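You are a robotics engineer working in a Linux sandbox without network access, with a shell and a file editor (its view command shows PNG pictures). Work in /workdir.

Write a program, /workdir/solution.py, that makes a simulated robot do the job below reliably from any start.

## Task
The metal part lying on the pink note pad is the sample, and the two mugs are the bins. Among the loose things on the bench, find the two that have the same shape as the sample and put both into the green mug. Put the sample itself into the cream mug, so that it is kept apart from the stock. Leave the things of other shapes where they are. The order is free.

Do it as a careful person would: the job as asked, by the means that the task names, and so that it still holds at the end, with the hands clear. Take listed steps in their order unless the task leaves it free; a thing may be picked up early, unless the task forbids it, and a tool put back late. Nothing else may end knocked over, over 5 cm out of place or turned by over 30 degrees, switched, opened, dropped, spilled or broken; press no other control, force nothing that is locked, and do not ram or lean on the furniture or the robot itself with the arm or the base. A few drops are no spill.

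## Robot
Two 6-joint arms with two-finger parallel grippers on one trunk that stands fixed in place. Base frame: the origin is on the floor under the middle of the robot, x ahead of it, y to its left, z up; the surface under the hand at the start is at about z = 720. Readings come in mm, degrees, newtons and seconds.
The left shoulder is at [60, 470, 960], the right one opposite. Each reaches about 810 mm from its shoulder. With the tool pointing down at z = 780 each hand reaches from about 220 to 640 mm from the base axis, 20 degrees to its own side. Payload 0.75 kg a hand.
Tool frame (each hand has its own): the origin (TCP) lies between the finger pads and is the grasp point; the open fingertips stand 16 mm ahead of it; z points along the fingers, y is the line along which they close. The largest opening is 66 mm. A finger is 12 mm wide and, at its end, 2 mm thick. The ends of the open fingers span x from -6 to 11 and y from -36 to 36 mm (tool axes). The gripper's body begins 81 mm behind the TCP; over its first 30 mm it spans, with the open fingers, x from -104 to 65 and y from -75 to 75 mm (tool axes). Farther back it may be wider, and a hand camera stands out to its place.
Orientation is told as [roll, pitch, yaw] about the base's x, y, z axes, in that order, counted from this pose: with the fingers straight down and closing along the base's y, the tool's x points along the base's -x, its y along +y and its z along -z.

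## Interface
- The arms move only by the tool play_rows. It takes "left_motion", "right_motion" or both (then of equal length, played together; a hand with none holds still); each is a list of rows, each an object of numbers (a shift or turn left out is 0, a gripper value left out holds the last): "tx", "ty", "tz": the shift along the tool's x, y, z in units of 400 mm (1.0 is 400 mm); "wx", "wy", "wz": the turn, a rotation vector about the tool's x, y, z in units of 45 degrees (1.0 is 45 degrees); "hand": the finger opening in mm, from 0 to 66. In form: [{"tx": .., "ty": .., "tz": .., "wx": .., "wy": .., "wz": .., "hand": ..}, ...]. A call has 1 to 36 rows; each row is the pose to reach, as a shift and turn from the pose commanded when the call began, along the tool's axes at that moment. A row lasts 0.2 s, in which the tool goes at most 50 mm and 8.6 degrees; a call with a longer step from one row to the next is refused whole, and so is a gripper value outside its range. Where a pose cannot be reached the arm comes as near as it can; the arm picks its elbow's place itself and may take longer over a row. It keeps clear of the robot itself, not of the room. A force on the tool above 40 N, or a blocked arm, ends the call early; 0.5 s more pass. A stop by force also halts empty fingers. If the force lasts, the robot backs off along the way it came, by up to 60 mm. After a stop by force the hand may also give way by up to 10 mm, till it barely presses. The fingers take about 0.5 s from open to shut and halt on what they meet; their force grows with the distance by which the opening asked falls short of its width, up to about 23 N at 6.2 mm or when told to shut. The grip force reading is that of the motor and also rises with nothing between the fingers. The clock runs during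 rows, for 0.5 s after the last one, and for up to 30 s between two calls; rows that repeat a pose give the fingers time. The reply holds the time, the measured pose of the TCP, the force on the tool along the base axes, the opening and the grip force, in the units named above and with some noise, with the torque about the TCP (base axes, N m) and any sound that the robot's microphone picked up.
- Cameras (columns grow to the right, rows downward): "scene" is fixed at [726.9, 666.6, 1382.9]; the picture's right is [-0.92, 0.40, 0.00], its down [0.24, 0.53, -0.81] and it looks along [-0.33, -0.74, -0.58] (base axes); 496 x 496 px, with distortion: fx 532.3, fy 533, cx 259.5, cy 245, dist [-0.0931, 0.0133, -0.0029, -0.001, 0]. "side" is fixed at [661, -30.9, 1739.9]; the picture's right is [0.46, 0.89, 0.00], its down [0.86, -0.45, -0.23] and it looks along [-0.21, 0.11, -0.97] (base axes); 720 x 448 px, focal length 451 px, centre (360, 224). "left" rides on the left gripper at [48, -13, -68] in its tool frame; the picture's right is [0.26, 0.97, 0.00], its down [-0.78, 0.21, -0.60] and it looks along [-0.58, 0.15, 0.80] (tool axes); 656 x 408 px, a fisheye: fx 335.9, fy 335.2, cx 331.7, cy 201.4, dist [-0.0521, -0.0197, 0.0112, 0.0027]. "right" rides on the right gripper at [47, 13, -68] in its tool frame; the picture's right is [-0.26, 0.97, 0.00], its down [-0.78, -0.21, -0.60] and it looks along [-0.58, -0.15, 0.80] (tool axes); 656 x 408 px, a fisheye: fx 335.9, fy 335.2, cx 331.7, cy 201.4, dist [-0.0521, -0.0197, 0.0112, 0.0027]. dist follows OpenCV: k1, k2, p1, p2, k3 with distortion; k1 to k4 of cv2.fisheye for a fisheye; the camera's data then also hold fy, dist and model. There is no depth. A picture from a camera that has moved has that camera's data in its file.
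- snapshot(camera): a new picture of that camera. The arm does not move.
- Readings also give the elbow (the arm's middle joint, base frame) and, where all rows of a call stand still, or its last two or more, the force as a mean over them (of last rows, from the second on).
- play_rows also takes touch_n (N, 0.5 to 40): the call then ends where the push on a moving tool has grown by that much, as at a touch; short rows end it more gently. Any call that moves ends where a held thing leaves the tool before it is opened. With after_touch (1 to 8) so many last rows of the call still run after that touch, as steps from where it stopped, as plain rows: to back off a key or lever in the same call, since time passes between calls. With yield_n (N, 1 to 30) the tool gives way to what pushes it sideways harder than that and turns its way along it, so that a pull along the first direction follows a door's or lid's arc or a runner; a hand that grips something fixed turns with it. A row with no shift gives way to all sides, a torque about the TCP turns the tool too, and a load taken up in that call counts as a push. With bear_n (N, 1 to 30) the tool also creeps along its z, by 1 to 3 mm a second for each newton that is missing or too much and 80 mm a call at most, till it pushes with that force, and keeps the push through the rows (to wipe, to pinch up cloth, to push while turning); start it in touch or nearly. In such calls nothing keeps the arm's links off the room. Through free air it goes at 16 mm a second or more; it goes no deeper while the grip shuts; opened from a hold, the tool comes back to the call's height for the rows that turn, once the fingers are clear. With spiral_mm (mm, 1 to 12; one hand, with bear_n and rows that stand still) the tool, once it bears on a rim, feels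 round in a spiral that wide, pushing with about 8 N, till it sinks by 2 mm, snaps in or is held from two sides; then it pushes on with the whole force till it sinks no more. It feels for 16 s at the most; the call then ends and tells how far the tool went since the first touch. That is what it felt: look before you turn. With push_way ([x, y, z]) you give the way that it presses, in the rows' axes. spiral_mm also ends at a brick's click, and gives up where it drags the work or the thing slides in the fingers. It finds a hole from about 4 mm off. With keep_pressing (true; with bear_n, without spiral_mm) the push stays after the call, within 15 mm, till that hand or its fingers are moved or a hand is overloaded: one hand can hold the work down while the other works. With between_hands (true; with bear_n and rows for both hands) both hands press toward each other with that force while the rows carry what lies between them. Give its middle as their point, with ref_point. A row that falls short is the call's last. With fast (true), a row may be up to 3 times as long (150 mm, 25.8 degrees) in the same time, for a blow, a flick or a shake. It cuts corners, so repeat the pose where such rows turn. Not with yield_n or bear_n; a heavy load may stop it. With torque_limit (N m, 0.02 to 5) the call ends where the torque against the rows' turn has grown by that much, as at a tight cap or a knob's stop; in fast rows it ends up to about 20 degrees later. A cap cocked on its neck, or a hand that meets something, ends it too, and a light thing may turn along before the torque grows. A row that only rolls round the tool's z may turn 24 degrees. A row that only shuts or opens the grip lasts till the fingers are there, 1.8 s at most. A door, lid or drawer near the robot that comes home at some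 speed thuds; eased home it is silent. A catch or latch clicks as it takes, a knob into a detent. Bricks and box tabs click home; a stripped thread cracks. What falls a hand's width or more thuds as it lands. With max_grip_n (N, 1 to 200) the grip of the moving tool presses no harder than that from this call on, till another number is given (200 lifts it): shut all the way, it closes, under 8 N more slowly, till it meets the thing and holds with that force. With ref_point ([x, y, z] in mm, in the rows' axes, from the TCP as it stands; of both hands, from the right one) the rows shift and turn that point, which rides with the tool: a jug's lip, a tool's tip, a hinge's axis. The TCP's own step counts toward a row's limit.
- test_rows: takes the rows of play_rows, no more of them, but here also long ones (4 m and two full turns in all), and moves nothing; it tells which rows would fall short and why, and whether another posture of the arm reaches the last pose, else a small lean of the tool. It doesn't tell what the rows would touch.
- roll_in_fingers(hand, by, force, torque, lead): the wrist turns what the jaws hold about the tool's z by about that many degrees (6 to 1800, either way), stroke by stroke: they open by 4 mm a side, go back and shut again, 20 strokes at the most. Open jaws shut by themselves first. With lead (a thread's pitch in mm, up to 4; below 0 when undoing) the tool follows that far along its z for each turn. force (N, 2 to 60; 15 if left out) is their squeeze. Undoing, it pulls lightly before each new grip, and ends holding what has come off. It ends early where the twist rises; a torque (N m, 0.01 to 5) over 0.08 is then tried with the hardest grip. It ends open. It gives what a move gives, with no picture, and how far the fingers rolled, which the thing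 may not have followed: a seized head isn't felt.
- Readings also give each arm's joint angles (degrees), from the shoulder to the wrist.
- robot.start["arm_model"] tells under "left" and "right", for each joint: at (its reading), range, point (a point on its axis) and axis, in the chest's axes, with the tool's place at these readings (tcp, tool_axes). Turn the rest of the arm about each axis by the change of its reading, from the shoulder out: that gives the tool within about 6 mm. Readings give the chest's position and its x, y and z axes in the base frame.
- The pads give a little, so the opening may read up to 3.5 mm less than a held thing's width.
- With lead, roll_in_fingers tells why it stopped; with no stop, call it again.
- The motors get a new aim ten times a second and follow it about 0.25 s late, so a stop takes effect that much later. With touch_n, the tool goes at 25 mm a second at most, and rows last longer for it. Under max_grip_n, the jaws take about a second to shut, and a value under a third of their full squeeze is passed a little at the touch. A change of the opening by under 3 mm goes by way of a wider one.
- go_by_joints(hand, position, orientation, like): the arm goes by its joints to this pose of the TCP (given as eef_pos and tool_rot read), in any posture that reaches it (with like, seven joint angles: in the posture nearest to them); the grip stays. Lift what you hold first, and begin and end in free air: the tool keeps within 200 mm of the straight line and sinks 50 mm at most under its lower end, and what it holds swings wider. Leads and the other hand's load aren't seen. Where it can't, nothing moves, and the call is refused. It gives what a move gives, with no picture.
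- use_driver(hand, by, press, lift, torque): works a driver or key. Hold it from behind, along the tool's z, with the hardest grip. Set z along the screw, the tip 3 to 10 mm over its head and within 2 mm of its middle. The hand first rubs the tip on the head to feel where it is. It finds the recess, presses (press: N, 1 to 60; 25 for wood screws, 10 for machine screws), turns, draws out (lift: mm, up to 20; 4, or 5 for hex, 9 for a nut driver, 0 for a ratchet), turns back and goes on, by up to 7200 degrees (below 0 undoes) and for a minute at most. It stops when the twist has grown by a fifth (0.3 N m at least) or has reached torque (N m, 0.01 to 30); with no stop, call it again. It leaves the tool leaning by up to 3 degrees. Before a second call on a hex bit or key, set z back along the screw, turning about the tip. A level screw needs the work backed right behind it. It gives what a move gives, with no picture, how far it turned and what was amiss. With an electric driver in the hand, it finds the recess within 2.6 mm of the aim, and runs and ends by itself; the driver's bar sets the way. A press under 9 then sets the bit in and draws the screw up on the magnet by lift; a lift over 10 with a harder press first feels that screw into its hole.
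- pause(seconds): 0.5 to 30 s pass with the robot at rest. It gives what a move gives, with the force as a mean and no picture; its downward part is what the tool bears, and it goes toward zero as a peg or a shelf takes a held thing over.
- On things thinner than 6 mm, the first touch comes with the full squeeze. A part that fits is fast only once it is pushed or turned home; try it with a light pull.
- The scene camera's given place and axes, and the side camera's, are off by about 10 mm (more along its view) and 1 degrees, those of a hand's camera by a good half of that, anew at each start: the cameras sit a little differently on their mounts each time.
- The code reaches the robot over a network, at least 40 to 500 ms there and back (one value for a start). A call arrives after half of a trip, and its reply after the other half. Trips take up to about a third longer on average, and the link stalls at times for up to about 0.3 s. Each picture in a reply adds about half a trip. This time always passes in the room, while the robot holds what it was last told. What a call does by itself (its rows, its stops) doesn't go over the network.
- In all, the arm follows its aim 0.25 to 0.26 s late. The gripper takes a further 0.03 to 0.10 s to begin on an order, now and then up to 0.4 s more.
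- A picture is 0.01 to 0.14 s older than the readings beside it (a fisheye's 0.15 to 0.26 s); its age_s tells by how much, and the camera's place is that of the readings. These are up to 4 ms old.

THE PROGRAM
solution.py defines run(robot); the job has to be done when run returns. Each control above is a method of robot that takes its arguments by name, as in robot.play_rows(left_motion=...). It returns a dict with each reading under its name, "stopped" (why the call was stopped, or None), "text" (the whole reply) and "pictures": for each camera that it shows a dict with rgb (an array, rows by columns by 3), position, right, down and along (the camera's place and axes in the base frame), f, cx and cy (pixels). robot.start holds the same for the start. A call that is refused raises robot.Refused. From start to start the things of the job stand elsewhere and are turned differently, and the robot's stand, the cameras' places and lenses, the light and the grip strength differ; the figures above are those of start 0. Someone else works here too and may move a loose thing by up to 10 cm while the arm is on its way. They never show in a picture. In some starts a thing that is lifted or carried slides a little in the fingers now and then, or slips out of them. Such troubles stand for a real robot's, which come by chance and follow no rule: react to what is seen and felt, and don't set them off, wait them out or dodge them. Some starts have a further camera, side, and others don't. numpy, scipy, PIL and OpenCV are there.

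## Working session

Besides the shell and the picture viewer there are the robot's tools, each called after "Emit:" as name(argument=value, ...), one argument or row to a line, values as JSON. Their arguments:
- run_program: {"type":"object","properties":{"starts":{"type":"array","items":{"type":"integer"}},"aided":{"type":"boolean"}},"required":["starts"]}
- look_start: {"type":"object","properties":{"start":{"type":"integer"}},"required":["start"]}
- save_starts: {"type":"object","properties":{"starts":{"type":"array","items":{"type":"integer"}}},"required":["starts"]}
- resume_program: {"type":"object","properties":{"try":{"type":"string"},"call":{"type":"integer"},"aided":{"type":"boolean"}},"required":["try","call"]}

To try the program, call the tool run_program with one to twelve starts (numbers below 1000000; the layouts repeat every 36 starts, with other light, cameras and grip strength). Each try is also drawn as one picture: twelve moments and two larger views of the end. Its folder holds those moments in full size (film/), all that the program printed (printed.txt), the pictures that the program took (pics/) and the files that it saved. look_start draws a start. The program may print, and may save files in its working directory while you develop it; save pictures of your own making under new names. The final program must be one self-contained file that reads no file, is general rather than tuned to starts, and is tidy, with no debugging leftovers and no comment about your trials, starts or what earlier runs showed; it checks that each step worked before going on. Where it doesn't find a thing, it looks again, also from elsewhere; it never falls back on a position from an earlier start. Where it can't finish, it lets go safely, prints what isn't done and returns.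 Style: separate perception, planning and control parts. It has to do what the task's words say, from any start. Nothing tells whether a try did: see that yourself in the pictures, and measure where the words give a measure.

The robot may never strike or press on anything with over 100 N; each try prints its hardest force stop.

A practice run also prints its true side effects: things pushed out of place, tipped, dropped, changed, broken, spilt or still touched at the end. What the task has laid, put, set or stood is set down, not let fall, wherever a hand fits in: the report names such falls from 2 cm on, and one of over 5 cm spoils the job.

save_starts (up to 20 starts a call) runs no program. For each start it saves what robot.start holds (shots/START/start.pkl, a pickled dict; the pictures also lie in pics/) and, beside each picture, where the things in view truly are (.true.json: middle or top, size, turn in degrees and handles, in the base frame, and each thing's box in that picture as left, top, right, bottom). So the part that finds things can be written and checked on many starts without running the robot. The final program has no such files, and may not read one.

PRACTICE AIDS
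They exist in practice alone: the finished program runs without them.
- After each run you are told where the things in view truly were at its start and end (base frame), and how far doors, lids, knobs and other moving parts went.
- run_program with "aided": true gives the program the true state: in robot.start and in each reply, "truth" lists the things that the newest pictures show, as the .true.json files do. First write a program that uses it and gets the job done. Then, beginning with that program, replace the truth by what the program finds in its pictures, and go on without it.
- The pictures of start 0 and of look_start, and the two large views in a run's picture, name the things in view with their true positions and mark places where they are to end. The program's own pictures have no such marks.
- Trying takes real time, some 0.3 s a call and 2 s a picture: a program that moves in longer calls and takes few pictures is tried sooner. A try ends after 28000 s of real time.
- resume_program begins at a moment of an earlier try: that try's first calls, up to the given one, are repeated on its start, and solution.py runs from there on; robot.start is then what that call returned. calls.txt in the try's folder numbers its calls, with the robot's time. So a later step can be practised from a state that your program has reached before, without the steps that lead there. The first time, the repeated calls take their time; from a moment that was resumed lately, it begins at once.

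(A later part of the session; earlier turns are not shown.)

View /workdir/dev/peek1042.png

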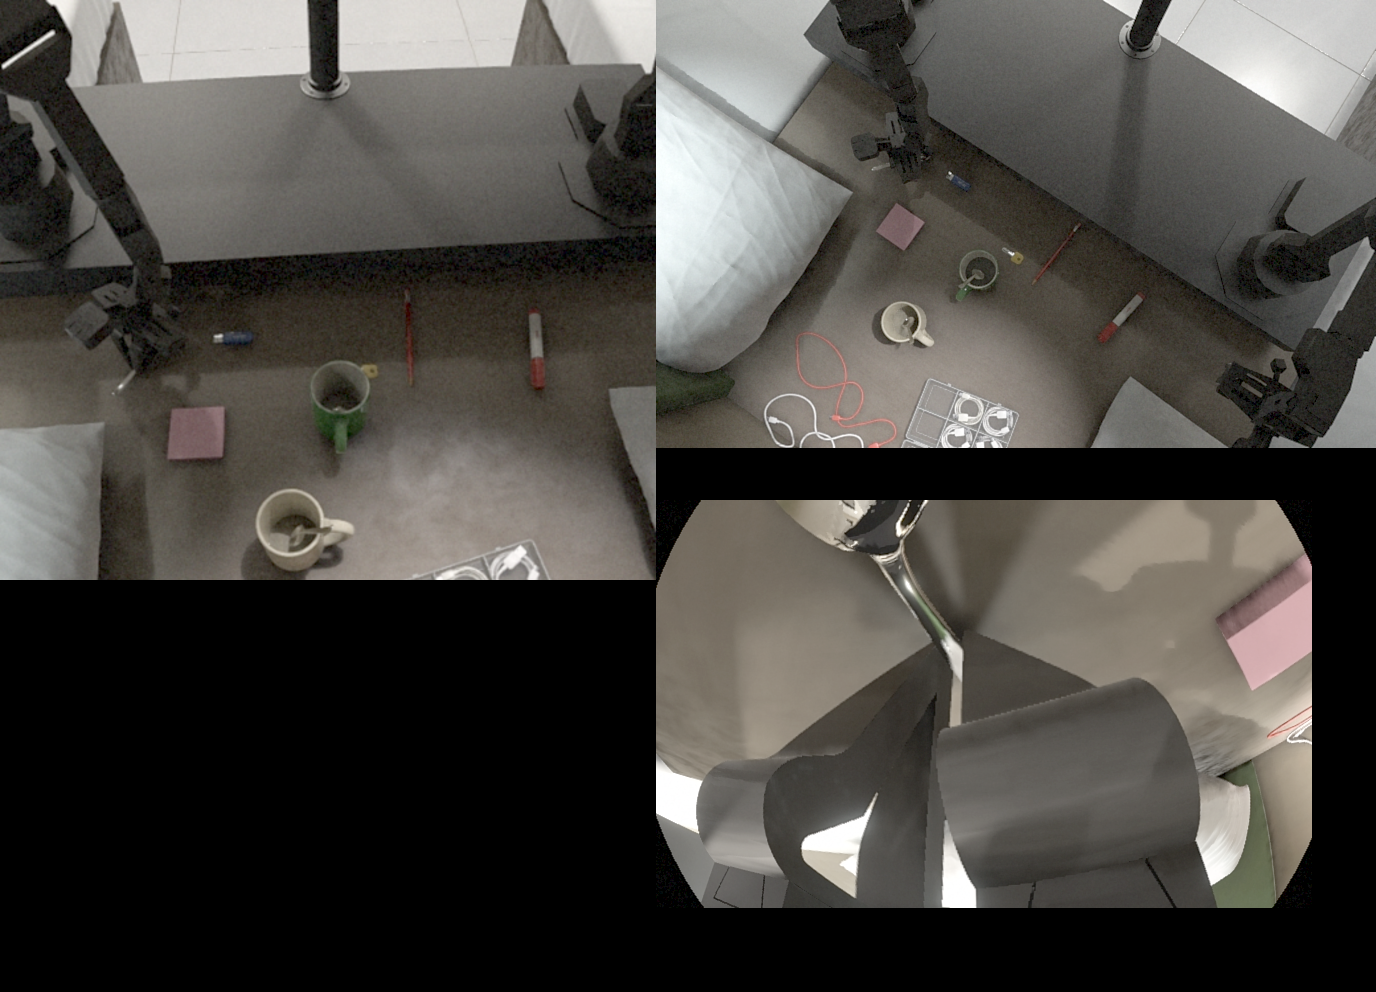

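Emit:
run_program(
  starts=[1080,1081,1082,1083,1084,1085,1086,1087],
)

```text
start 1080: the program ran to its end; ended at 311 s after 207 calls; force stops 0; side effects: none; picture: runs/043_start1080/film.png
truly, at the start (base frame, mm): teaspoon middle [462.0, 207.0, 727.0], turned 1.0 degrees; mug middle [612.0, 229.0, 767.0], turned -75.0 degrees; teaspoon middle [316.0, -15.0, 727.0], turned -151.0 degrees; teaspoon middle [495.0, -170.0, 736.0], turned -90.0 degrees; mug middle [652.0, -118.0, 767.0], turned 48.0 degrees; pencil middle [360.0, 150.0, 724.0], turned -5.0 degrees; room key middle [415.0, 70.0, 721.0], turned -90.0 degrees; usb stick middle [345.0, -120.0, 724.0], turned -90.0 degrees; marker pen middle [400.0, 340.0, 729.0], turned -10.0 degrees; sticky notes middle [495.0, -170.0, 725.0], turned -90.0 degrees
truly, at the end (base frame, mm): teaspoon middle [622.0, 231.0, 791.0], turned 149.0 degrees; mug middle [612.0, 229.0, 767.0], turned -75.0 degrees; teaspoon middle [624.0, 241.0, 788.0], turned 149.0 degrees; teaspoon middle [656.0, -116.0, 791.0], turned -148.0 degrees; mug middle [652.0, -118.0, 767.0], turned 48.0 degrees; marker pen middle [400.0, 340.0, 729.0], turned -10.0 degrees
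truly, parts that move: left bench drawer slides from 0 (shut) to 360 (open) mm: 0 at the start, 0 to 0 on the way, 0 at the end; right bench drawer slides from 0 (shut) to 360 (open) mm: 0 at the start, 0 to 0 on the way, 0 at the end
Done: the sample into the cream mug.
Done: the first matching spoon into the green mug.
Done: the second matching spoon into the green mug.

start 1081: the program ran to its end; ended at 421 s after 270 calls; force stops 0; side effects: none; picture: runs/043_start1081/film.png
truly, at the start (base frame, mm): teaspoon middle [319.0, 224.0, 727.0], turned -179.0 degrees; mug middle [547.0, 195.0, 767.0], turned -169.0 degrees; teaspoon middle [281.0, -8.0, 727.0], turned 9.0 degrees; teaspoon middle [495.0, -170.0, 736.0], turned -90.0 degrees; mug middle [632.0, -131.0, 767.0], turned 11.0 degrees; usb stick middle [345.0, -120.0, 724.0], turned -90.0 degrees; sticky notes middle [495.0, -170.0, 725.0], turned -90.0 degrees; room key middle [415.0, 70.0, 721.0], turned -90.0 degrees; pencil middle [360.0, 150.0, 724.0], turned -5.0 degrees; right bench drawer middle [444.0, -199.0, 593.0], slid to 0.0 (shut 0.0, open 360.0); marker pen middle [400.0, 340.0, 729.0], turned -10.0 degrees
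truly, at the end (base frame, mm): teaspoon middle [587.0, 200.0, 792.0], turned -178.0 degrees; mug middle [547.0, 195.0, 767.0], turned -169.0 degrees; teaspoon middle [578.0, 182.0, 790.0], turned 152.0 degrees; teaspoon middle [628.0, -117.0, 791.0], turned -143.0 degrees; mug middle [632.0, -131.0, 767.0], turned 11.0 degrees; marker pen middle [400.0, 340.0, 729.0], turned -10.0 degrees
truly, parts that move: right bench drawer slides from 0 (shut) to 360 (open) mm: 0 at the start, 0 to 0 on the way, 0 at the end; left bench drawer slides from 0 (shut) to 360 (open) mm: 0 at the start, 0 to 0 on the way, 0 at the end
Setback: the right arm stopped: stopped (right hand): the held thing left the tool; the commanded pose is now the measured one.
Setback: the first matching spoon is no longer under the hand.
Done: the sample into the cream mug.
Done: the first matching spoon into the green mug.
Done: the second matching spoon into the green mug.

start 1082: the program ran to its end; ended at 368 s after 228 calls; force stops 0; side effects: none; picture: runs/043_start1082/film.png
truly, at the start (base frame, mm): teaspoon middle [279.0, 206.0, 727.0], turned 178.0 degrees; mug middle [438.0, 264.0, 767.0], turned 81.0 degrees; teaspoon middle [218.0, 79.0, 727.0], turned 6.0 degrees; teaspoon middle [395.0, -170.0, 736.0], turned -90.0 degrees; mug middle [537.0, -116.0, 767.0], turned 45.0 degrees; usb stick middle [245.0, -120.0, 724.0], turned -90.0 degrees; sticky notes middle [395.0, -170.0, 725.0], turned -90.0 degrees; marker pen middle [300.0, 340.0, 729.0], turned -10.0 degrees; room key middle [315.0, 70.0, 721.0], turned -90.0 degrees; front left coiled white cable wide plug middle [606.0, 239.0, 735.0], turned 36.0 degrees; front left coiled white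 cable small plug middle [630.0, 261.0, 734.0], turned 56.0 degrees; pencil middle [260.0, 150.0, 724.0], turned -5.0 degrees; front left coiled white cable middle [626.0, 238.0, 727.0]; coiled ivory cable small plug middle [618.0, 154.0, 732.0], turned -163.0 degrees; back left coiled white cable small plug middle [666.0, 258.0, 737.0], turned 152.0 degrees; coiled ivory cable middle [637.0, 176.0, 727.0]
truly, at the end (base frame, mm): teaspoon middle [455.0, 244.0, 790.0], turned -179.0 degrees; mug middle [438.0, 264.0, 767.0], turned 81.0 degrees; teaspoon middle [443.0, 249.0, 784.0], turned -166.0 degrees; teaspoon middle [542.0, -114.0, 792.0], turned -161.0 degrees; mug middle [537.0, -116.0, 767.0], turned 45.0 degrees; marker pen middle [300.0, 340.0, 729.0], turned -10.0 degrees
truly, parts that move: right lamp switch turns from -7 (shut) to 7 (open) degrees: 7 at the start, 7 to 7 on the way, 7 at the end; left lamp switch turns from -7 (shut) to 7 (open) degrees: -7 at the start, -7 to -7 on the way, -7 at the end
Done: the sample into the cream mug.
Done: the first matching spoon into the green mug.
Done: the second matching spoon into the green mug.

start 1083: the program ran to its end; ended at 376 s after 252 calls; force stops 0; side effects: none; picture: runs/043_start1083/film.png
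truly, at the start (base frame, mm): teaspoon middle [319.0, 167.0, 727.0], turned -20.0 degrees; mug middle [507.0, 96.0, 767.0], turned 68.0 degrees; teaspoon middle [315.0, -87.0, 727.0], turned 168.0 degrees; teaspoon middle [395.0, -220.0, 736.0], turned -90.0 degrees; mug middle [511.0, -98.0, 767.0], turned 35.0 degrees; pencil middle [260.0, 100.0, 724.0], turned -5.0 degrees; room key middle [315.0, 20.0, 721.0], turned -90.0 degrees; usb stick middle [245.0, -170.0, 724.0], turned -90.0 degrees; sticky notes middle [395.0, -220.0, 725.0], turned -90.0 degrees; marker pen middle [300.0, 290.0, 729.0], turned -10.0 degrees
truly, at the end (base frame, mm): teaspoon middle [502.0, 57.0, 791.0], turned 99.0 degrees; mug middle [507.0, 96.0, 767.0], turned 68.0 degrees; teaspoon middle [522.0, 90.0, 791.0], turned 165.0 degrees; teaspoon middle [502.0, -90.0, 790.0], turned -114.0 degrees; mug middle [511.0, -98.0, 767.0], turned 35.0 degrees; marker pen middle [300.0, 290.0, 729.0], turned -10.0 degrees; sticky notes middle [402.0, -219.0, 725.0], turned -91.0 degrees
truly, parts that move: left lamp switch turns from -7 (shut) to 7 (open) degrees: -7 at the start, -7 to -7 on the way, -7 at the end; right lamp switch turns from -7 (shut) to 7 (open) degrees: 7 at the start, 7 to 7 on the way, 7 at the end
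Setback: the first matching spoon is no longer under the hand.
Done: the sample into the cream mug.
Done: the first matching spoon into the green mug.
Done: the second matching spoon into the green mug.

start 1084: the program ran to its end; ended at 342 s after 235 calls; force stops 0; side effects: none; picture: runs/043_start1084/film.png
truly, at the start (base frame, mm): teaspoon middle [319.0, 225.0, 727.0], turned 72.0 degrees; mug middle [600.0, 110.0, 767.0], turned -67.0 degrees; teaspoon middle [470.0, -75.0, 727.0], turned 6.0 degrees; teaspoon middle [545.0, -220.0, 736.0], turned -90.0 degrees; mug middle [651.0, -96.0, 767.0], turned 167.0 degrees; pencil middle [410.0, 100.0, 724.0], turned -5.0 degrees; room key middle [465.0, 20.0, 721.0], turned -90.0 degrees; marker pen middle [450.0, 290.0, 729.0], turned -10.0 degrees; usb stick middle [395.0, -170.0, 724.0], turned -90.0 degrees
truly, at the end (base frame, mm): teaspoon middle [602.0, 113.0, 790.0], turned 118.0 degrees; mug middle [600.0, 110.0, 767.0], turned -67.0 degrees; teaspoon middle [603.0, 108.0, 791.0], turned 110.0 degrees; teaspoon middle [680.0, -80.0, 791.0], turned -126.0 degrees; mug middle [651.0, -96.0, 767.0], turned 167.0 degrees; marker pen middle [450.0, 290.0, 729.0], turned -10.0 degrees
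truly, parts that move: left bench drawer slides from 0 (shut) to 360 (open) mm: 0 at the start, 0 to 0 on the way, 0 at the end; right bench drawer slides from 0 (shut) to 360 (open) mm: 0 at the start, 0 to 0 on the way, 0 at the end
Done: the sample into the cream mug.
Done: the first matching spoon into the green mug.
Done: the second matching spoon into the green mug.

start 1085: the program ran to its end; ended at 323 s after 215 calls; force stops 0; side effects: none; picture: runs/043_start1085/film.png
truly, at the start (base frame, mm): teaspoon middle [459.0, 212.0, 727.0], turned -6.0 degrees; mug middle [485.0, 106.0, 767.0], turned 89.0 degrees; teaspoon middle [357.0, -36.0, 727.0], turned 179.0 degrees; teaspoon middle [445.0, -220.0, 736.0], turned -90.0 degrees; mug middle [608.0, -192.0, 767.0], turned -79.0 degrees; pencil middle [310.0, 100.0, 724.0], turned -5.0 degrees; sticky notes middle [445.0, -220.0, 725.0], turned -90.0 degrees; usb stick middle [295.0, -170.0, 724.0], turned -90.0 degrees; room key middle [365.0, 20.0, 721.0], turned -90.0 degrees; marker pen middle [350.0, 290.0, 729.0], turned -10.0 degrees; front left coiled white cable wide plug middle [656.0, 189.0, 735.0], turned 36.0 degrees; coiled ivory cable small plug middle [668.0, 104.0, 732.0], turned -163.0 degrees
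truly, at the end (base frame, mm): teaspoon middle [499.0, 67.0, 793.0], turned 134.0 degrees; mug middle [485.0, 106.0, 767.0], turned 89.0 degrees; teaspoon middle [502.0, 104.0, 791.0], turned -156.0 degrees; teaspoon middle [622.0, -159.0, 791.0], turned -144.0 degrees; mug middle [608.0, -192.0, 767.0], turned -79.0 degrees; marker pen middle [350.0, 290.0, 729.0], turned -10.0 degrees; sticky notes middle [453.0, -219.0, 725.0], turned -91.0 degrees
truly, parts that move: left bench drawer slides from 0 (shut) to 360 (open) mm: 0 at the start, 0 to 0 on the way, 0 at the end; right bench drawer slides from 0 (shut) to 360 (open) mm: 0 at the start, 0 to 0 on the way, 0 at the end; right lamp switch turns from -7 (shut) to 7 (open) degrees: 7 at the start, 7 to 7 on the way, 7 at the end
Done: the sample into the cream mug.
Done: the first matching spoon into the green mug.
Done: the second matching spoon into the green mug.

start 1086: the program ran to its end; ended at 445 s after 233 calls; force stops 0; side effects: none; picture: runs/043_start1086/film.png
truly, at the start (base frame, mm): teaspoon middle [329.0, 276.0, 727.0], turned 112.0 degrees; mug middle [583.0, 169.0, 767.0], turned 79.0 degrees; teaspoon middle [455.0, -98.0, 727.0], turned 171.0 degrees; teaspoon middle [545.0, -220.0, 736.0], turned -90.0 degrees; mug middle [696.0, -156.0, 767.0], turned 140.0 degrees; usb stick middle [395.0, -170.0, 724.0], turned -90.0 degrees; pencil middle [410.0, 100.0, 724.0], turned -5.0 degrees; marker pen middle [450.0, 290.0, 729.0], turned -10.0 degrees; room key middle [465.0, 20.0, 721.0], turned -90.0 degrees; sticky notes middle [545.0, -220.0, 725.0], turned -90.0 degrees
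truly, at the end (base frame, mm): teaspoon middle [594.0, 140.0, 790.0], turned 149.0 degrees; mug middle [583.0, 169.0, 767.0], turned 79.0 degrees; teaspoon middle [593.0, 132.0, 791.0], turned 134.0 degrees; teaspoon middle [723.0, -151.0, 790.0], turned -132.0 degrees; mug middle [696.0, -156.0, 767.0], turned 140.0 degrees; marker pen middle [450.0, 290.0, 729.0], turned -10.0 degrees
truly, parts that move: left bench drawer slides from 0 (shut) to 360 (open) mm: 0 at the start, 0 to 0 on the way, 0 at the end; right bench drawer slides from 0 (shut) to 360 (open) mm: 0 at the start, 0 to 0 on the way, 0 at the end; right lamp switch turns from -7 (shut) to 7 (open) degrees: 7 at the start, 7 to 7 on the way, 7 at the end
Done: the sample into the cream mug.
Done: the first matching spoon into the green mug.
Done: the second matching spoon into the green mug.

start 1087: the program ran to its end; ended at 317 s after 220 calls; force stops 0; side effects: none; picture: runs/043_start1087/film.png
truly, at the start (base frame, mm): teaspoon middle [241.0, 230.0, 727.0], turned 166.0 degrees; mug middle [482.0, 105.0, 767.0], turned -155.0 degrees; teaspoon middle [348.0, -29.0, 727.0], turned -159.0 degrees; teaspoon middle [395.0, -170.0, 736.0], turned -90.0 degrees; mug middle [578.0, -31.0, 767.0], turned 21.0 degrees; sticky notes middle [395.0, -170.0, 725.0], turned -90.0 degrees; usb stick middle [245.0, -120.0, 724.0], turned -90.0 degrees; pencil middle [260.0, 150.0, 724.0], turned -5.0 degrees; room key middle [315.0, 70.0, 721.0], turned -90.0 degrees; marker pen middle [300.0, 340.0, 729.0], turned -10.0 degrees
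truly, at the end (base frame, mm): teaspoon middle [519.0, 112.0, 790.0], turned 173.0 degrees; mug middle [482.0, 105.0, 767.0], turned -155.0 degrees; teaspoon middle [511.0, 107.0, 787.0], turned 165.0 degrees; teaspoon middle [571.0, -18.0, 791.0], turned -123.0 degrees; mug middle [578.0, -31.0, 767.0], turned 21.0 degrees; marker pen middle [300.0, 340.0, 729.0], turned -10.0 degrees; right white pillow middle [630.0, -606.0, 794.0]
truly, parts that move: right lamp switch turns from -7 (shut) to 7 (open) degrees: 7 at the start, 7 to 7 on the way, 7 at the end; left lamp switch turns from -7 (shut) to 7 (open) degrees: -7 at the start, -7 to -7 on the way, -7 at the end
Done: the sample into the cream mug.
Done: the first matching spoon into the green mug.
Done: the second matching spoon into the green mug.
```

Emit:
run_program(
  starts=[1088,1089,1090,1091,1092,1093,1094,1095],
)

```text
start 1088: the program ran to its end; ended at 364 s after 205 calls; force stops 0; side effects: none; picture: runs/044_start1088/film.png
truly, at the start (base frame, mm): teaspoon middle [338.0, 248.0, 727.0], turned -146.0 degrees; mug middle [463.0, 233.0, 767.0], turned -89.0 degrees; teaspoon middle [319.0, -38.0, 727.0], turned -165.0 degrees; teaspoon middle [395.0, -170.0, 736.0], turned -90.0 degrees; mug middle [566.0, -96.0, 767.0], turned -3.0 degrees; pencil middle [260.0, 150.0, 724.0], turned -5.0 degrees; room key middle [315.0, 70.0, 721.0], turned -90.0 degrees; marker pen middle [300.0, 340.0, 729.0], turned -10.0 degrees; usb stick middle [245.0, -120.0, 724.0], turned -90.0 degrees; front left coiled white cable wide plug middle [606.0, 239.0, 735.0], turned 36.0 degrees; coiled ivory cable small plug middle [618.0, 154.0, 732.0], turned -163.0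 degrees; sticky notes middle [395.0, -170.0, 725.0], turned -90.0 degrees; front left coiled white cable middle [626.0, 238.0, 727.0]; front left coiled white cable small plug middle [630.0, 261.0, 734.0], turned 56.0 degrees; coiled ivory cable middle [637.0, 176.0, 727.0]; coiled ivory cable wide plug middle [658.0, 171.0, 735.0], turned -150.0 degrees
truly, at the end (base frame, mm): teaspoon middle [484.0, 247.0, 791.0], turned 177.0 degrees; mug middle [463.0, 233.0, 767.0], turned -89.0 degrees; teaspoon middle [478.0, 259.0, 788.0], turned -159.0 degrees; teaspoon middle [556.0, -74.0, 791.0], turned -118.0 degrees; mug middle [566.0, -96.0, 767.0], turned -3.0 degrees; marker pen middle [300.0, 340.0, 729.0], turned -10.0 degrees
truly, parts that move: right lamp switch turns from -7 (shut) to 7 (open) degrees: 7 at the start, 7 to 7 on the way, 7 at the end; left lamp switch turns from -7 (shut) to 7 (open) degrees: -7 at the start, -7 to -7 on the way, -7 at the end
Done: the sample into the cream mug.
Done: the first matching spoon into the green mug.
Done: the second matching spoon into the green mug.

start 1089: the program ran to its end; ended at 345 s after 247 calls; force stops 0; side effects: none; picture: runs/044_start1089/film.png
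truly, at the start (base frame, mm): teaspoon middle [399.0, 265.0, 727.0], turned -22.0 degrees; mug middle [455.0, 119.0, 767.0], turned -95.0 degrees; teaspoon middle [227.0, 57.0, 727.0], turned 53.0 degrees; teaspoon middle [395.0, -170.0, 736.0], turned -90.0 degrees; mug middle [602.0, -40.0, 767.0], turned -122.0 degrees; usb stick middle [245.0, -120.0, 724.0], turned -90.0 degrees; room key middle [315.0, 70.0, 721.0], turned -90.0 degrees; marker pen middle [300.0, 340.0, 729.0], turned -10.0 degrees; sticky notes middle [395.0, -170.0, 725.0], turned -90.0 degrees; pencil middle [260.0, 150.0, 724.0], turned -5.0 degrees; front left coiled white cable wide plug middle [606.0, 239.0, 735.0], turned 36.0 degrees; front left coiled white cable small plug middle [630.0, 261.0, 734.0], turned 56.0 degrees; front left coiled white cable middle [626.0, 238.0, 727.0]; coiled ivory cable small plug middle [618.0, 154.0, 732.0], turned -163.0 degrees
truly, at the end (base frame, mm): teaspoon middle [465.0, 118.0, 790.0], turned 118.0 degrees; mug middle [455.0, 119.0, 767.0], turned -95.0 degrees; teaspoon middle [466.0, 136.0, 785.0], turned 147.0 degrees; teaspoon middle [627.0, -6.0, 792.0], turned -122.0 degrees; mug middle [602.0, -40.0, 767.0], turned -122.0 degrees; marker pen middle [300.0, 340.0, 729.0], turned -10.0 degrees
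truly, parts that move: right lamp switch turns from -7 (shut) to 7 (open) degrees: 7 at the start, 7 to 7 on the way, 7 at the end; left lamp switch turns from -7 (shut) to 7 (open) degrees: -7 at the start, -7 to -7 on the way, -7 at the end
Done: the sample into the cream mug.
Done: the first matching spoon into the green mug.
Done: the second matching spoon into the green mug.

start 1090: the program ran to its end; ended at 393 s after 284 calls; force stops 0; side effects: none; picture: runs/044_start1090/film.png
truly, at the start (base frame, mm): teaspoon middle [386.0, 231.0, 727.0], turned 19.0 degrees; mug middle [567.0, 275.0, 767.0], turned 160.0 degrees; teaspoon middle [305.0, -12.0, 727.0], turned -49.0 degrees; teaspoon middle [495.0, -170.0, 736.0], turned -90.0 degrees; mug middle [606.0, -48.0, 767.0], turned 23.0 degrees; marker pen middle [400.0, 340.0, 729.0], turned -10.0 degrees; pencil middle [360.0, 150.0, 724.0], turned -5.0 degrees; usb stick middle [345.0, -120.0, 724.0], turned -90.0 degrees; room key middle [415.0, 70.0, 721.0], turned -90.0 degrees; sticky notes middle [495.0, -170.0, 725.0], turned -90.0 degrees; front left coiled white cable wide plug middle [706.0, 239.0, 735.0], turned 36.0 degrees
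truly, at the end (base frame, mm): teaspoon middle [601.0, 252.0, 792.0], turned 144.0 degrees; mug middle [567.0, 275.0, 767.0], turned 160.0 degrees; teaspoon middle [603.0, 271.0, 789.0], turned -177.0 degrees; teaspoon middle [595.0, -36.0, 790.0], turned -117.0 degrees; mug middle [606.0, -48.0, 767.0], turned 23.0 degrees; marker pen middle [400.0, 340.0, 729.0], turned -10.0 degrees
truly, parts that move: left bench drawer slides from 0 (shut) to 360 (open) mm: 0 at the start, 0 to 0 on the way, 0 at the end; right bench drawer slides from 0 (shut) to 360 (open) mm: 0 at the start, 0 to 0 on the way, 0 at the end
Setback: the left arm stopped: stopped (left hand): the held thing left the tool; the commanded pose is now the measured one.
Setback: the left fingers stand 0.0 mm apart, which is no spoon's handle.
While recovering: the left arm stopped: stopped in row 2 (left hand): the held thing left the tool; the commanded pose is now the measured one.
Done: the sample into the cream mug.
Done: the first matching spoon into the green mug.
Done: the second matching spoon into the green mug.

start 1091: the program ran to its end; ended at 304 s after 212 calls; force stops 0; side effects: none; picture: runs/044_start1091/film.png
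truly, at the start (base frame, mm): teaspoon middle [306.0, 217.0, 727.0], turned -15.0 degrees; mug middle [492.0, 165.0, 767.0], turned -24.0 degrees; teaspoon middle [273.0, -34.0, 727.0], turned 111.0 degrees; teaspoon middle [445.0, -220.0, 736.0], turned -90.0 degrees; mug middle [539.0, -101.0, 767.0], turned -74.0 degrees; sticky notes middle [445.0, -220.0, 725.0], turned -90.0 degrees; usb stick middle [295.0, -170.0, 724.0], turned -90.0 degrees; pencil middle [310.0, 100.0, 724.0], turned -5.0 degrees; marker pen middle [350.0, 290.0, 729.0], turned -10.0 degrees; room key middle [365.0, 20.0, 721.0], turned -90.0 degrees; front left coiled white cable wide plug middle [656.0, 189.0, 735.0], turned 36.0 degrees
truly, at the end (base frame, mm): teaspoon middle [488.0, 165.0, 787.0], turned 169.0 degrees; mug middle [492.0, 165.0, 767.0], turned -24.0 degrees; teaspoon middle [496.0, 175.0, 791.0], turned -171.0 degrees; teaspoon middle [545.0, -67.0, 790.0], turned -134.0 degrees; mug middle [539.0, -101.0, 767.0], turned -74.0 degrees; marker pen middle [350.0, 290.0, 729.0], turned -10.0 degrees
truly, parts that move: left bench drawer slides from 0 (shut) to 360 (open) mm: 0 at the start, 0 to 0 on the way, 0 at the end; right bench drawer slides from 0 (shut) to 360 (open) mm: 0 at the start, 0 to 0 on the way, 0 at the end
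Done: the sample into the cream mug.
Done: the first matching spoon into the green mug.
Done: the second matching spoon into the green mug.

start 1092: the program ran to its end; ended at 308 s after 205 calls; force stops 0; side effects: none; picture: runs/044_start1092/film.png
truly, at the start (base frame, mm): teaspoon middle [266.0, 79.0, 727.0], turned -150.0 degrees; mug middle [492.0, 62.0, 767.0], turned 37.0 degrees; teaspoon middle [347.0, -165.0, 727.0], turned -167.0 degrees; teaspoon middle [445.0, -320.0, 736.0], turned -90.0 degrees; mug middle [519.0, -101.0, 767.0], turned -42.0 degrees; pencil middle [310.0, 0.0, 724.0], turned -5.0 degrees; marker pen middle [350.0, 190.0, 729.0], turned -10.0 degrees; sticky notes middle [445.0, -320.0, 725.0], turned -90.0 degrees; room key middle [365.0, -80.0, 721.0], turned -90.0 degrees; usb stick middle [295.0, -270.0, 724.0], turned -90.0 degrees; front left coiled white cable wide plug middle [656.0, 89.0, 735.0], turned 36.0 degrees; coiled ivory cable small plug middle [668.0, 4.0, 732.0], turned -163.0 degrees; front left coiled white cable middle [676.0, 88.0, 727.0]; front left coiled white cable small plug middle [680.0, 111.0, 734.0], turned 56.0 degrees; coiled ivory cable middle [687.0, 26.0, 727.0]; coiled ivory cable wide plug middle [708.0, 21.0, 735.0], turned -150.0 degrees
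truly, at the end (base frame, mm): teaspoon middle [496.0, 42.0, 790.0], turned 147.0 degrees; mug middle [492.0, 62.0, 767.0], turned 37.0 degrees; teaspoon middle [488.0, 57.0, 785.0], turned 180.0 degrees; teaspoon middle [516.0, -71.0, 790.0], turned -121.0 degrees; mug middle [519.0, -101.0, 767.0], turned -42.0 degrees; sticky notes middle [452.0, -320.0, 725.0], turned -91.0 degrees; usb stick middle [295.0, -270.0, 724.0], turned -90.0 degrees; marker pen middle [350.0, 190.0, 729.0], turned -10.0 degrees
truly, parts that move: left bench drawer slides from 0 (shut) to 360 (open) mm: 0 at the start, 0 to 0 on the way, 0 at the end; right bench drawer slides from 0 (shut) to 360 (open) mm: 0 at the start, 0 to 0 on the way, 0 at the end
Done: the sample into the cream mug.
Done: the first matching spoon into the green mug.
Done: the second matching spoon into the green mug.

start 1093: the program ran to its end; ended at 353 s after 208 calls; force stops 0; side effects: none; picture: runs/044_start1093/film.png
truly, at the start (base frame, mm): teaspoon middle [274.0, 243.0, 727.0], turned 36.0 degrees; mug middle [533.0, 295.0, 767.0], turned 24.0 degrees; teaspoon middle [297.0, -56.0, 727.0], turned -3.0 degrees; teaspoon middle [445.0, -170.0, 736.0], turned -90.0 degrees; mug middle [637.0, -105.0, 767.0], turned 50.0 degrees; usb stick middle [295.0, -120.0, 724.0], turned -90.0 degrees; sticky notes middle [445.0, -170.0, 725.0], turned -90.0 degrees; room key middle [365.0, 70.0, 721.0], turned -90.0 degrees; pencil middle [310.0, 150.0, 724.0], turned -5.0 degrees; marker pen middle [350.0, 340.0, 729.0], turned -10.0 degrees; right bench drawer middle [394.0, -199.0, 593.0], slid to 0.0 (shut 0.0, open 360.0)
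truly, at the end (base frame, mm): teaspoon middle [525.0, 283.0, 785.0], turned 125.0 degrees; mug middle [533.0, 295.0, 767.0], turned 24.0 degrees; teaspoon middle [525.0, 272.0, 789.0], turned 116.0 degrees; teaspoon middle [639.0, -100.0, 791.0], turned -127.0 degrees; mug middle [637.0, -105.0, 767.0], turned 50.0 degrees; marker pen middle [350.0, 340.0, 729.0], turned -10.0 degrees
truly, parts that move: right bench drawer slides from 0 (shut) to 360 (open) mm: 0 at the start, 0 to 0 on the way, 0 at the end; left bench drawer slides from 0 (shut) to 360 (open) mm: 0 at the start, 0 to 0 on the way, 0 at the end; right lamp switch turns from -7 (shut) to 7 (open) degrees: 7 at the start, 7 to 7 on the way, 7 at the end; left lamp switch turns from -7 (shut) to 7 (open) degrees: -7 at the start, -7 to -7 on the way, -7 at the end
Done: the sample into the cream mug.
Done: the first matching spoon into the green mug.
Done: the second matching spoon into the green mug.

start 1094: the program ran to its end; ended at 313 s after 216 calls; force stops 0; side effects: none; picture: runs/044_start1094/film.png
truly, at the start (base frame, mm): teaspoon middle [333.0, 209.0, 727.0], turned -96.0 degrees; mug middle [629.0, 220.0, 767.0], turned 172.0 degrees; teaspoon middle [471.0, -36.0, 727.0], turned -14.0 degrees; teaspoon middle [545.0, -220.0, 736.0], turned -90.0 degrees; mug middle [624.0, 22.0, 767.0], turned -18.0 degrees; usb stick middle [395.0, -170.0, 724.0], turned -90.0 degrees; pencil middle [410.0, 100.0, 724.0], turned -5.0 degrees; marker pen middle [450.0, 290.0, 729.0], turned -10.0 degrees; room key middle [465.0, 20.0, 721.0], turned -90.0 degrees; sticky notes middle [545.0, -220.0, 725.0], turned -90.0 degrees
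truly, at the end (base frame, mm): teaspoon middle [657.0, 200.0, 790.0], turned 124.0 degrees; mug middle [629.0, 220.0, 767.0], turned 172.0 degrees; teaspoon middle [663.0, 201.0, 792.0], turned 142.0 degrees; teaspoon middle [619.0, 49.0, 792.0], turned -127.0 degrees; mug middle [624.0, 22.0, 767.0], turned -18.0 degrees; marker pen middle [450.0, 290.0, 729.0], turned -10.0 degrees
truly, parts that move: left bench drawer slides from 0 (shut) to 360 (open) mm: 0 at the start, 0 to 0 on the way, 0 at the end; right bench drawer slides from 0 (shut) to 360 (open) mm: 0 at the start, 0 to 0 on the way, 0 at the end
Done: the sample into the cream mug.
Done: the first matching spoon into the green mug.
Done: the second matching spoon into the green mug.

start 1095: the program ran to its end; ended at 337 s after 210 calls; force stops 0; side effects: none; picture: runs/044_start1095/film.png
truly, at the start (base frame, mm): teaspoon middle [470.0, 193.0, 727.0], turned -170.0 degrees; mug middle [508.0, 57.0, 767.0], turned 135.0 degrees; teaspoon middle [356.0, -96.0, 727.0], turned -166.0 degrees; teaspoon middle [445.0, -220.0, 736.0], turned -90.0 degrees; mug middle [661.0, -106.0, 767.0], turned 70.0 degrees; pencil middle [310.0, 100.0, 724.0], turned -5.0 degrees; room key middle [365.0, 20.0, 721.0], turned -90.0 degrees; marker pen middle [350.0, 290.0, 729.0], turned -10.0 degrees; usb stick middle [295.0, -170.0, 724.0], turned -90.0 degrees; sticky notes middle [445.0, -220.0, 725.0], turned -90.0 degrees; coiled ivory cable small plug middle [668.0, 104.0, 732.0], turned -163.0 degrees; front left coiled white cable wide plug middle [656.0, 189.0, 735.0], turned 36.0 degrees; coiled ivory cable middle [687.0, 126.0, 727.0]; front left coiled white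 cable middle [676.0, 188.0, 727.0]
truly, at the end (base frame, mm): teaspoon middle [544.0, 45.0, 792.0], turned 176.0 degrees; mug middle [508.0, 57.0, 767.0], turned 135.0 degrees; teaspoon middle [536.0, 48.0, 788.0], turned -169.0 degrees; teaspoon middle [670.0, -103.0, 793.0], turned -134.0 degrees; mug middle [661.0, -106.0, 767.0], turned 70.0 degrees; marker pen middle [350.0, 290.0, 729.0], turned -10.0 degrees; sticky notes middle [447.0, -219.0, 725.0], turned -90.0 degrees
truly, parts that move: left bench drawer slides from 0 (shut) to 360 (open) mm: 0 at the start, 0 to 0 on the way, 0 at the end; right bench drawer slides from 0 (shut) to 360 (open) mm: 0 at the start, 0 to 0 on the way, 0 at the end; right lamp switch turns from -7 (shut) to 7 (open) degrees: 7 at the start, 7 to 7 on the way, 7 at the end; left lamp switch turns from -7 (shut) to 7 (open) degrees: -7 at the start, -7 to -7 on the way, -7 at the end; fan speed dial turns from 0 (shut) to 240 (open) degrees: 0 at the start, 0 to 0 on the way, 0 at the end
Done: the sample into the cream mug.
Done: the first matching spoon into the green mug.
Done: the second matching spoon into the green mug.
```

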